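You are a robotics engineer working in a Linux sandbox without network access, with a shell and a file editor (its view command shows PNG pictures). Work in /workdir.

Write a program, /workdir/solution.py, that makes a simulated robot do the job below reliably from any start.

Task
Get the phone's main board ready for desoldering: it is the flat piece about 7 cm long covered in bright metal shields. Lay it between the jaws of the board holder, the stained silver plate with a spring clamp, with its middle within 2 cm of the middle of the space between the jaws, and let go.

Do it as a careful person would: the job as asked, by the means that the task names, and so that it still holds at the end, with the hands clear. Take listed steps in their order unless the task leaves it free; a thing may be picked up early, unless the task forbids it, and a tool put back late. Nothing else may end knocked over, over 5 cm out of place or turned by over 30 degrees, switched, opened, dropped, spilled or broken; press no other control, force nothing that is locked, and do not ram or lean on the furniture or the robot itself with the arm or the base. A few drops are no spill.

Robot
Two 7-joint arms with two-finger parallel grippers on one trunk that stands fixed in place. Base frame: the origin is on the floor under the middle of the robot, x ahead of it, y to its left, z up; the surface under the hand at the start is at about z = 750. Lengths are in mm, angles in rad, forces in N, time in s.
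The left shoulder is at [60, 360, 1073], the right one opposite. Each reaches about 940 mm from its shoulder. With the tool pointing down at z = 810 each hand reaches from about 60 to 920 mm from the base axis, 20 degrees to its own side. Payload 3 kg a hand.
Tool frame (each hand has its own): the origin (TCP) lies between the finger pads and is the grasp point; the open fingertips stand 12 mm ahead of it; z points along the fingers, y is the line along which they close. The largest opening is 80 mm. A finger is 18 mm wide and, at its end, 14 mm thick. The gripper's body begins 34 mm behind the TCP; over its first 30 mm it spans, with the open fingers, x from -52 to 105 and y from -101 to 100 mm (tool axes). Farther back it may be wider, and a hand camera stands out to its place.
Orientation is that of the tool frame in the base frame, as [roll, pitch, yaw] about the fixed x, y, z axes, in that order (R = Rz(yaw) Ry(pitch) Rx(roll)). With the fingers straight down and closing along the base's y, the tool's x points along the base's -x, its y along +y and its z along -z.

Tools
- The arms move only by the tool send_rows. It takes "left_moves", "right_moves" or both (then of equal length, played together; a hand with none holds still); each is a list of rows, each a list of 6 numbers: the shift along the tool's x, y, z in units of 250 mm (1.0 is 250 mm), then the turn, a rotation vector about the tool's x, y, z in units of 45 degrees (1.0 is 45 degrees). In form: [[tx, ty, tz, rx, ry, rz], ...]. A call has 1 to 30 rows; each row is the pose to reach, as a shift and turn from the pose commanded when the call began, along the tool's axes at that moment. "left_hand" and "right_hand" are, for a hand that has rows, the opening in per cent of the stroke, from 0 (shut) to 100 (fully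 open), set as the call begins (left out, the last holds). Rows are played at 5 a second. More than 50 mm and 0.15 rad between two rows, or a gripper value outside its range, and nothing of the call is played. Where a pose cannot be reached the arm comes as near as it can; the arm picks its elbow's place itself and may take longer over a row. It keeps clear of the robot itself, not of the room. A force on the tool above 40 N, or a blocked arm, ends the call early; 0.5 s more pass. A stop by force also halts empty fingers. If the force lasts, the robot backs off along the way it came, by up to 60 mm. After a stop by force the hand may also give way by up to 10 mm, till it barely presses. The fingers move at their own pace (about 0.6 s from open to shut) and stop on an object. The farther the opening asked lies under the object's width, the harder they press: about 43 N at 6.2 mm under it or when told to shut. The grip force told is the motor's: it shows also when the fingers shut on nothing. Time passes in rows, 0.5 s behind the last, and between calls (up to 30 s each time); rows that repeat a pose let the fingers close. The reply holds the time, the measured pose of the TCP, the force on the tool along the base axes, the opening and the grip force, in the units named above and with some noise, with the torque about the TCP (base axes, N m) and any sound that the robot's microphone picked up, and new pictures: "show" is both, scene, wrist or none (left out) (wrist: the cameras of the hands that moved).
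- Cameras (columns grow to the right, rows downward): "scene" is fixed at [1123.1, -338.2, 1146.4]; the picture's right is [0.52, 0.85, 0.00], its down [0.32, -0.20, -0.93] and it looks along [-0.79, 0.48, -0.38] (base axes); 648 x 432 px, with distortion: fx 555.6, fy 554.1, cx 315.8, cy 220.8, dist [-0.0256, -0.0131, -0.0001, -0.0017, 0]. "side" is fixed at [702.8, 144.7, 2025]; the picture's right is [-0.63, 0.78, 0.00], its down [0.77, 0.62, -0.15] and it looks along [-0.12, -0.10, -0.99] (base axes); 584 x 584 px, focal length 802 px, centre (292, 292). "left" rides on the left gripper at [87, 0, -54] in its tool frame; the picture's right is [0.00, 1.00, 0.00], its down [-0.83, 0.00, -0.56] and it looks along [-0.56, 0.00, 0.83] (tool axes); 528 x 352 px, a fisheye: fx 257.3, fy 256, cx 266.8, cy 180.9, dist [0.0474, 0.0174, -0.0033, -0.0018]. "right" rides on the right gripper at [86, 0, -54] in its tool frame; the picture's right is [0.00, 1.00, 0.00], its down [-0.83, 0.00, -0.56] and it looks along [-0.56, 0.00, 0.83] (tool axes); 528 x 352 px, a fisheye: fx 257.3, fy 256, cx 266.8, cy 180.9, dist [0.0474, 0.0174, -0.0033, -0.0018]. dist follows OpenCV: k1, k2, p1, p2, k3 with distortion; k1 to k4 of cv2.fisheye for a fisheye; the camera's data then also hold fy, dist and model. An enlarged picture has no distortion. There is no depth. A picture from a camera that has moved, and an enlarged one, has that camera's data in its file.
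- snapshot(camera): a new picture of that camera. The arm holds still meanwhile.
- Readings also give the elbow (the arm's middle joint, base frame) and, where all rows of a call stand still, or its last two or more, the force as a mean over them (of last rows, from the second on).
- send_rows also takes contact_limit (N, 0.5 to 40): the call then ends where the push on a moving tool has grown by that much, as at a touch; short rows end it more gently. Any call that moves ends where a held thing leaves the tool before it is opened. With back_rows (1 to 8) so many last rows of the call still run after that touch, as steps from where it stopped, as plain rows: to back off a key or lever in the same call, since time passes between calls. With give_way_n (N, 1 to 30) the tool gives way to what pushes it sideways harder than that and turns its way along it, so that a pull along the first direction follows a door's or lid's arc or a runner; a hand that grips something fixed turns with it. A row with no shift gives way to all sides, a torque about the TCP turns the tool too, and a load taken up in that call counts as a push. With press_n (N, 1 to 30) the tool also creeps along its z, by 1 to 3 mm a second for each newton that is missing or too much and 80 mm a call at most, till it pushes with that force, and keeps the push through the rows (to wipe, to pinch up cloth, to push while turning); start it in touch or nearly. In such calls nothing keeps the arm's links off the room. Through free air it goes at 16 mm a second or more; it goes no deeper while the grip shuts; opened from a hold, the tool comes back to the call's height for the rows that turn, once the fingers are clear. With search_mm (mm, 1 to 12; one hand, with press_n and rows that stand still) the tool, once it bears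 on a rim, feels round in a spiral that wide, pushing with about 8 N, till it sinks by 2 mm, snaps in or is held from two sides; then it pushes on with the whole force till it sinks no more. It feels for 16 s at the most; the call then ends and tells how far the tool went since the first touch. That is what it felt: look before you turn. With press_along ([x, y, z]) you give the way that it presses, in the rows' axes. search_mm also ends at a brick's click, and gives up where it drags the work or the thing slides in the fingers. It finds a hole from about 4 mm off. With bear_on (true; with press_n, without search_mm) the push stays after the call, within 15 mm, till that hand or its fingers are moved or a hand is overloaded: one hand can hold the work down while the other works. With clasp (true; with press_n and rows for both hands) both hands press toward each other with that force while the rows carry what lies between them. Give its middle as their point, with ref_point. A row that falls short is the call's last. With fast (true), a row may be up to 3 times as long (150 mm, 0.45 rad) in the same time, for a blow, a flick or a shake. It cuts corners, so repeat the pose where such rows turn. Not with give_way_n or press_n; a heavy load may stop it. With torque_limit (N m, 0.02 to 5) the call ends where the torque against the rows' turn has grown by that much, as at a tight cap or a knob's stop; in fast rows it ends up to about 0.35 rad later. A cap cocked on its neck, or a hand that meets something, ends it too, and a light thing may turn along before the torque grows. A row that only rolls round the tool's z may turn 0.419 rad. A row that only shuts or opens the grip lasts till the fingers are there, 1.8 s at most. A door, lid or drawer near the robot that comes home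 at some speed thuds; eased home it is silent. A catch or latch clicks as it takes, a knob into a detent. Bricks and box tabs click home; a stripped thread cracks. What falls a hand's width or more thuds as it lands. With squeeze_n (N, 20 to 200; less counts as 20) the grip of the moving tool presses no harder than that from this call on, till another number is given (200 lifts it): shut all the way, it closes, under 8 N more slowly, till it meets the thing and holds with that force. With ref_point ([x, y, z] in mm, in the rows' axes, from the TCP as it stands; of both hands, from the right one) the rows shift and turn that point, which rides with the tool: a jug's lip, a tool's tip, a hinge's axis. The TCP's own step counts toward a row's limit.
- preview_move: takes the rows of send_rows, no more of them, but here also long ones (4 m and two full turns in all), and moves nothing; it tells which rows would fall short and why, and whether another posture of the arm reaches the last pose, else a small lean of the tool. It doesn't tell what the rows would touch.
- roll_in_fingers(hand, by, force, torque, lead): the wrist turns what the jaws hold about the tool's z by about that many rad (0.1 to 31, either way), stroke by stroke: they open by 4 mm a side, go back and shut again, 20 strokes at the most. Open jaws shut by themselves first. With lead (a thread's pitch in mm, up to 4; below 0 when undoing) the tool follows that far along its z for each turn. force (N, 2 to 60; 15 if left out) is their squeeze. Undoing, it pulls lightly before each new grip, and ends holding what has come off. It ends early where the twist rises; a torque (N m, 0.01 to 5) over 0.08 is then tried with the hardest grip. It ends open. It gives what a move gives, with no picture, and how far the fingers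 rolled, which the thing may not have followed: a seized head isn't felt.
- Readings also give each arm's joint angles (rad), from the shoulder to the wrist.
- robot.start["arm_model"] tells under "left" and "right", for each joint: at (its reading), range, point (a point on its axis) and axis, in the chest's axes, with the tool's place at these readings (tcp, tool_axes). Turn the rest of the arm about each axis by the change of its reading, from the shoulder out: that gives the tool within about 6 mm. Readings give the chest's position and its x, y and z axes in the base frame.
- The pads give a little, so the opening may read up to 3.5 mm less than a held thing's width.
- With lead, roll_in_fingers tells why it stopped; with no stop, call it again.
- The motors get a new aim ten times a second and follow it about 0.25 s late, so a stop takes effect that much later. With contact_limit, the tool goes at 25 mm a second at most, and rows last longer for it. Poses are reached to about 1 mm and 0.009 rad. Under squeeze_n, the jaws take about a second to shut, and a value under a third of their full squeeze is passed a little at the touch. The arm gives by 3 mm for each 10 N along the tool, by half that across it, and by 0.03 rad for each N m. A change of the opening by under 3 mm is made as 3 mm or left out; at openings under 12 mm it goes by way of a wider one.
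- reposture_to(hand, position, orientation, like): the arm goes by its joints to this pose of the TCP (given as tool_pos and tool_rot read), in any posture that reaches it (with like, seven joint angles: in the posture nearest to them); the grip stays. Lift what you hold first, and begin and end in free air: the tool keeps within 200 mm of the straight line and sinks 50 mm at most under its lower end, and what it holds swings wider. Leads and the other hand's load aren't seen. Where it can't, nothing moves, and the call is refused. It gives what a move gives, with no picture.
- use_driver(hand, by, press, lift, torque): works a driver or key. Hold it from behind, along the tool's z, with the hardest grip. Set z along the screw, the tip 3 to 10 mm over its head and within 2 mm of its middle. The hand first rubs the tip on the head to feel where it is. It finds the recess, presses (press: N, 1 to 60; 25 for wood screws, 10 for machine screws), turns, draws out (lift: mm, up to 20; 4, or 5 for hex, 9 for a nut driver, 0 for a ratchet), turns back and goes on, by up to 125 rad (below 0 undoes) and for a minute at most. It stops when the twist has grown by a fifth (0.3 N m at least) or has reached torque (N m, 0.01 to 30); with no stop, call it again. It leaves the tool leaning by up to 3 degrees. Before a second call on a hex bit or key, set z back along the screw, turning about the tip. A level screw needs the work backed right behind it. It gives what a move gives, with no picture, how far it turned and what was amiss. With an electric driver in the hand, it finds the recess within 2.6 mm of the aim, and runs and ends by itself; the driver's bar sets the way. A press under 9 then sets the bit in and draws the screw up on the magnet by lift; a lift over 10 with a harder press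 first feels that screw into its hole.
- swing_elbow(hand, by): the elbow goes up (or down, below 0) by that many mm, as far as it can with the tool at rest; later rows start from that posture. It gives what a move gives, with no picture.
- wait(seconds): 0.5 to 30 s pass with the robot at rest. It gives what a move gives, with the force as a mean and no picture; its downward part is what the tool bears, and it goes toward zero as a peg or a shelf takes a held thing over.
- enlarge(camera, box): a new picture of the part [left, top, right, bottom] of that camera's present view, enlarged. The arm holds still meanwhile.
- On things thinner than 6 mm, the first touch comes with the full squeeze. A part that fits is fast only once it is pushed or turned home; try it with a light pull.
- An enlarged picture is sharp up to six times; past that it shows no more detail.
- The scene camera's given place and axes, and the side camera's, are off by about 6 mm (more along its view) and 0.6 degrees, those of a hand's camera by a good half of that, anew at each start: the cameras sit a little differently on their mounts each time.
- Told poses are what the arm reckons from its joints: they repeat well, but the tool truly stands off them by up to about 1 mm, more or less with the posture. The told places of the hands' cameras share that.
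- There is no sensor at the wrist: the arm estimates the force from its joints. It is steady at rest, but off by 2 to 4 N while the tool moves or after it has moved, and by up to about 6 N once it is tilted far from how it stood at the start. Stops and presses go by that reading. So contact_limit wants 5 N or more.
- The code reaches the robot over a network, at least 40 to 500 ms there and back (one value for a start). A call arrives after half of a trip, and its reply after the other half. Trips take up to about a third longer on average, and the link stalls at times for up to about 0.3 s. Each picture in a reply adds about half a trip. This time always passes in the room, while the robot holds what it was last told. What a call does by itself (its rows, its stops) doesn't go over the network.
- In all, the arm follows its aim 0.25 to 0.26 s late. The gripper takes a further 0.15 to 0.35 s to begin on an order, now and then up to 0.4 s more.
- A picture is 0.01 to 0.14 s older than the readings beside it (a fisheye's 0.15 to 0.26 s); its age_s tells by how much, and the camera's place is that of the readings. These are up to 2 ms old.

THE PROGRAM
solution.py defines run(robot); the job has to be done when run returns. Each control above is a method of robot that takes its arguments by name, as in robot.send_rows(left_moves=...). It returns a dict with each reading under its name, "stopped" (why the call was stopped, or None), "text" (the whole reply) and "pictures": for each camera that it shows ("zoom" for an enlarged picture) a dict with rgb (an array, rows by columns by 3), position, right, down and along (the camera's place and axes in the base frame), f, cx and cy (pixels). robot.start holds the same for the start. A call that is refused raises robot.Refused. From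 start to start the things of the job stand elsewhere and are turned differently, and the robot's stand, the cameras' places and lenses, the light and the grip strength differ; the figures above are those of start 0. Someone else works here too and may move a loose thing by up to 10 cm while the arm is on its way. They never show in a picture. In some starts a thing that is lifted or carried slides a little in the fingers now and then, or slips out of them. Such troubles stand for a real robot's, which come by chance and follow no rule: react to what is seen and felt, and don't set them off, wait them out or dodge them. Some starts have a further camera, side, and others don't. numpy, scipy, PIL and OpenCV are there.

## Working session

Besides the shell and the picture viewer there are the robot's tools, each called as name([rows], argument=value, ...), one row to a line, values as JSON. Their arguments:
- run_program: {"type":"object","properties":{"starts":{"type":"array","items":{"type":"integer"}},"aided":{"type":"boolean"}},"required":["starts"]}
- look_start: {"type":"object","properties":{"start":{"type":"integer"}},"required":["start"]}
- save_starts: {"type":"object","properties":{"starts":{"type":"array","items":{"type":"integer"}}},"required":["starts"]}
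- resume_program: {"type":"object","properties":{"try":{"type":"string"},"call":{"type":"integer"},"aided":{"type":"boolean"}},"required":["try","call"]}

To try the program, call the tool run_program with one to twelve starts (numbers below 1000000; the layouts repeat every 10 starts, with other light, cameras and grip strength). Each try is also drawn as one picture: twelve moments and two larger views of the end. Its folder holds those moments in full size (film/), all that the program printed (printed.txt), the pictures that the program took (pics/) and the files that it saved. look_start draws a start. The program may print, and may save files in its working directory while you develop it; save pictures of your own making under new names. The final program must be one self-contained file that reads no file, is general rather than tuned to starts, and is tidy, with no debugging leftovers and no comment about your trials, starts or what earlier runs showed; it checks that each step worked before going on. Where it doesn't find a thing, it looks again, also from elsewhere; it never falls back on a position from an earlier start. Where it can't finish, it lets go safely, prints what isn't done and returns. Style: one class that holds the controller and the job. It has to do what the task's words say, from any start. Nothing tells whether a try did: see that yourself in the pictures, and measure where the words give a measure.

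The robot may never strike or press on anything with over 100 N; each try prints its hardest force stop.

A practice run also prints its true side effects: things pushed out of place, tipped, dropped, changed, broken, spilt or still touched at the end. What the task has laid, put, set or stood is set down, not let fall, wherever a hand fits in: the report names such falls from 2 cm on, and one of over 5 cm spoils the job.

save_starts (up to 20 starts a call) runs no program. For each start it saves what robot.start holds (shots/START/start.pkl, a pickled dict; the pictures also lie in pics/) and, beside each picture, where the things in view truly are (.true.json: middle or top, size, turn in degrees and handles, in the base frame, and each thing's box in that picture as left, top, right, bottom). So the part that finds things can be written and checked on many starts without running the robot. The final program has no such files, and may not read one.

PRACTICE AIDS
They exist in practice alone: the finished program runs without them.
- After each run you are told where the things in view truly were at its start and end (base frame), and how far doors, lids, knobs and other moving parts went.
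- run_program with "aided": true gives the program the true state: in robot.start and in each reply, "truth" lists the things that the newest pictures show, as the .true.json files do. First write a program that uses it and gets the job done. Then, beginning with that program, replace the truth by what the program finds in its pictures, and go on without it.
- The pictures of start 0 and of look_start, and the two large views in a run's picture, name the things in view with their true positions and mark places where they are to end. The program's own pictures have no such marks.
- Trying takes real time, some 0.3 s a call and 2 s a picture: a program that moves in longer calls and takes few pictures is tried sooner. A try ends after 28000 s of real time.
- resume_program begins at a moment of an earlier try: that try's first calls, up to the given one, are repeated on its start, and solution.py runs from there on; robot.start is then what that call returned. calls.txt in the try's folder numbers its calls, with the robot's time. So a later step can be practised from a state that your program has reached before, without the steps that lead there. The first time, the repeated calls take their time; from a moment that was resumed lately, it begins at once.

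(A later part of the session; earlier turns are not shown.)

```bash
cd /workdir && ls runs | tail -14; d=$(ls -d runs/054* | head -1); ls $d $d/film; cat $d/printed.txt; for r in runs/054*; do echo == $r; cat $r/printed.txt | cut -c1-200; done
```

```text
053_start58
053_start59
054_start20010
054_start20121
054_start20232
054_start20343
054_start20454
054_start20565
054_start20676
054_start20787
054_start20898
054_start20909
054_start21012
054_start21126
runs/054_start20010:
calls.txt
film
film.png
pics
printed.txt
solution.py

runs/054_start20010/film:
00_0s.png
01_13s.png
02_22s.png
03_34s.png
04_49s.png
05_61s.png
06_68s.png
07_80s.png
08_94s.png
09_111s.png
10_117s.png
11_130s.png
attempt: the board has moved
The board is clamped between the jaws of the holder.
== runs/054_start20010
attempt: the board has moved
The board is clamped between the jaws of the holder.
== runs/054_start20121
attempt: the board has moved
attempt: stopped in row 8 (right hand): the held thing left the tool; the commanded pose is now the measured one
attempt: stopped in row 11 (right hand): the held thing left the tool; the commanded pose is now the measured one
The board is clamped between the jaws of the holder.
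== runs/054_start20232
attempt: stopped in row 5 (right hand): the held thing left the tool; the commanded pose is now the measured one
attempt: the board has moved
The board is clamped between the jaws of the holder.
== runs/054_start20343
The board is clamped between the jaws of the holder.
== runs/054_start20454
The board is clamped between the jaws of the holder.
== runs/054_start20565
The board is clamped between the jaws of the holder.
== runs/054_start20676
attempt: the board has moved
attempt: a finger has come down on something
attempt: stopped in row 5 (right hand): the held thing left the tool; the commanded pose is now the measured one
The board is clamped between the jaws of the holder.
== runs/054_start20787
The board is clamped between the jaws of the holder.
== runs/054_start20898
attempt: stopped in row 4 (right hand): the held thing left the tool; the commanded pose is now the measured one
attempt: stopped in row 4 (right hand): the held thing left the tool; the commanded pose is now the measured one
attempt: stopped in row 5 (right hand): the held thing left the tool; the commanded pose is now the measured one
attempt: stopped in row 8 (right hand): the held thing left the tool; the commanded pose is now the measured one
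The board is clamped between the jaws of the holder.
== runs/054_start20909
The board is clamped between the jaws of the holder.
== runs/054_start21012
attempt: stopped in row 15 (left hand): the held thing left the tool; the commanded pose is now the measured one
The board is clamped between the jaws of the holder.
== runs/054_start21126
The board is clamped between the jaws of the holder.
```

```bash
cd /workdir && for r in runs/054*; do cmp solution.py $r/solution.py && echo same; done | sort | uniq -c
python - <<'E'
import glob,cv2,numpy as np
ims=[]
for r in sorted(glob.glob('runs/054*')):
    f=sorted(glob.glob(r+'/pics/*_zoom.png'),key=lambda f:int(f.split('/')[-1].split('_')[0]))[-1]
    im=cv2.resize(cv2.imread(f),(440,330),interpolation=cv2.INTER_AREA)
    cv2.putText(im,r.split('start')[1],(4,18),0,0.6,(0,255,255),2); ims.append(im)
cv2.imwrite('view/end054.png',np.vstack([np.hstack(ims[i:i+4]) for i in range(0,12,4)]))
E
```

```text
     12 same
```

View /workdir/view/end054.png

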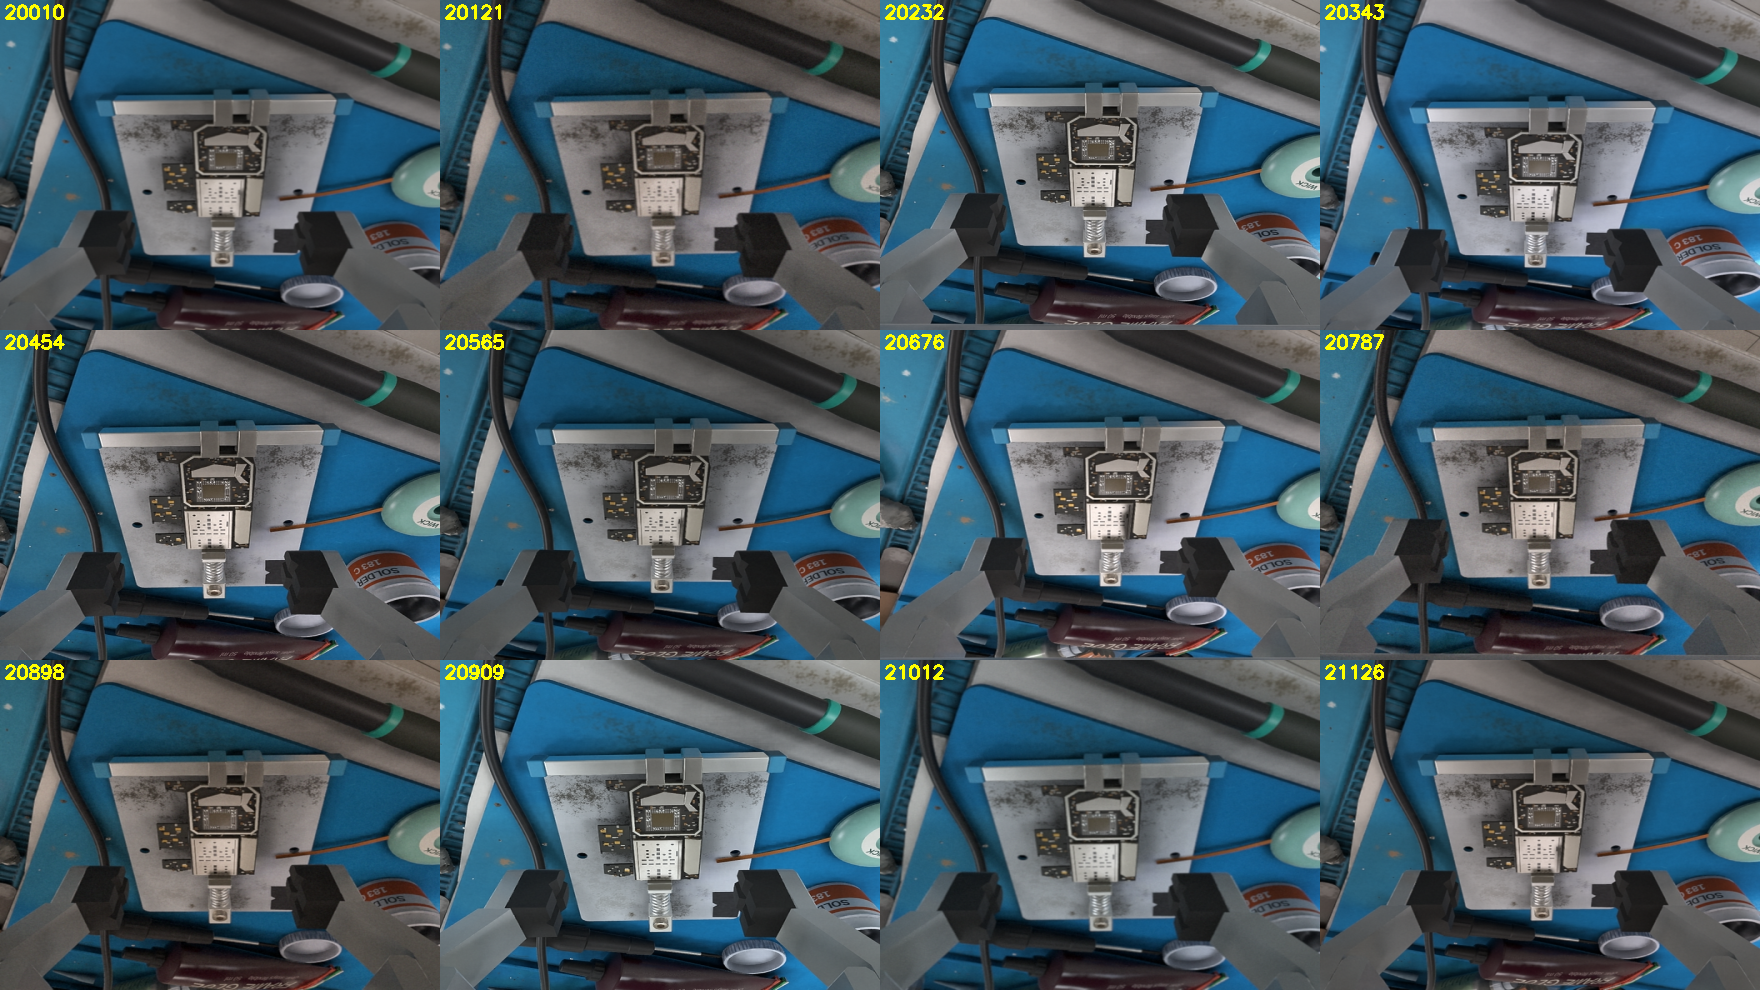

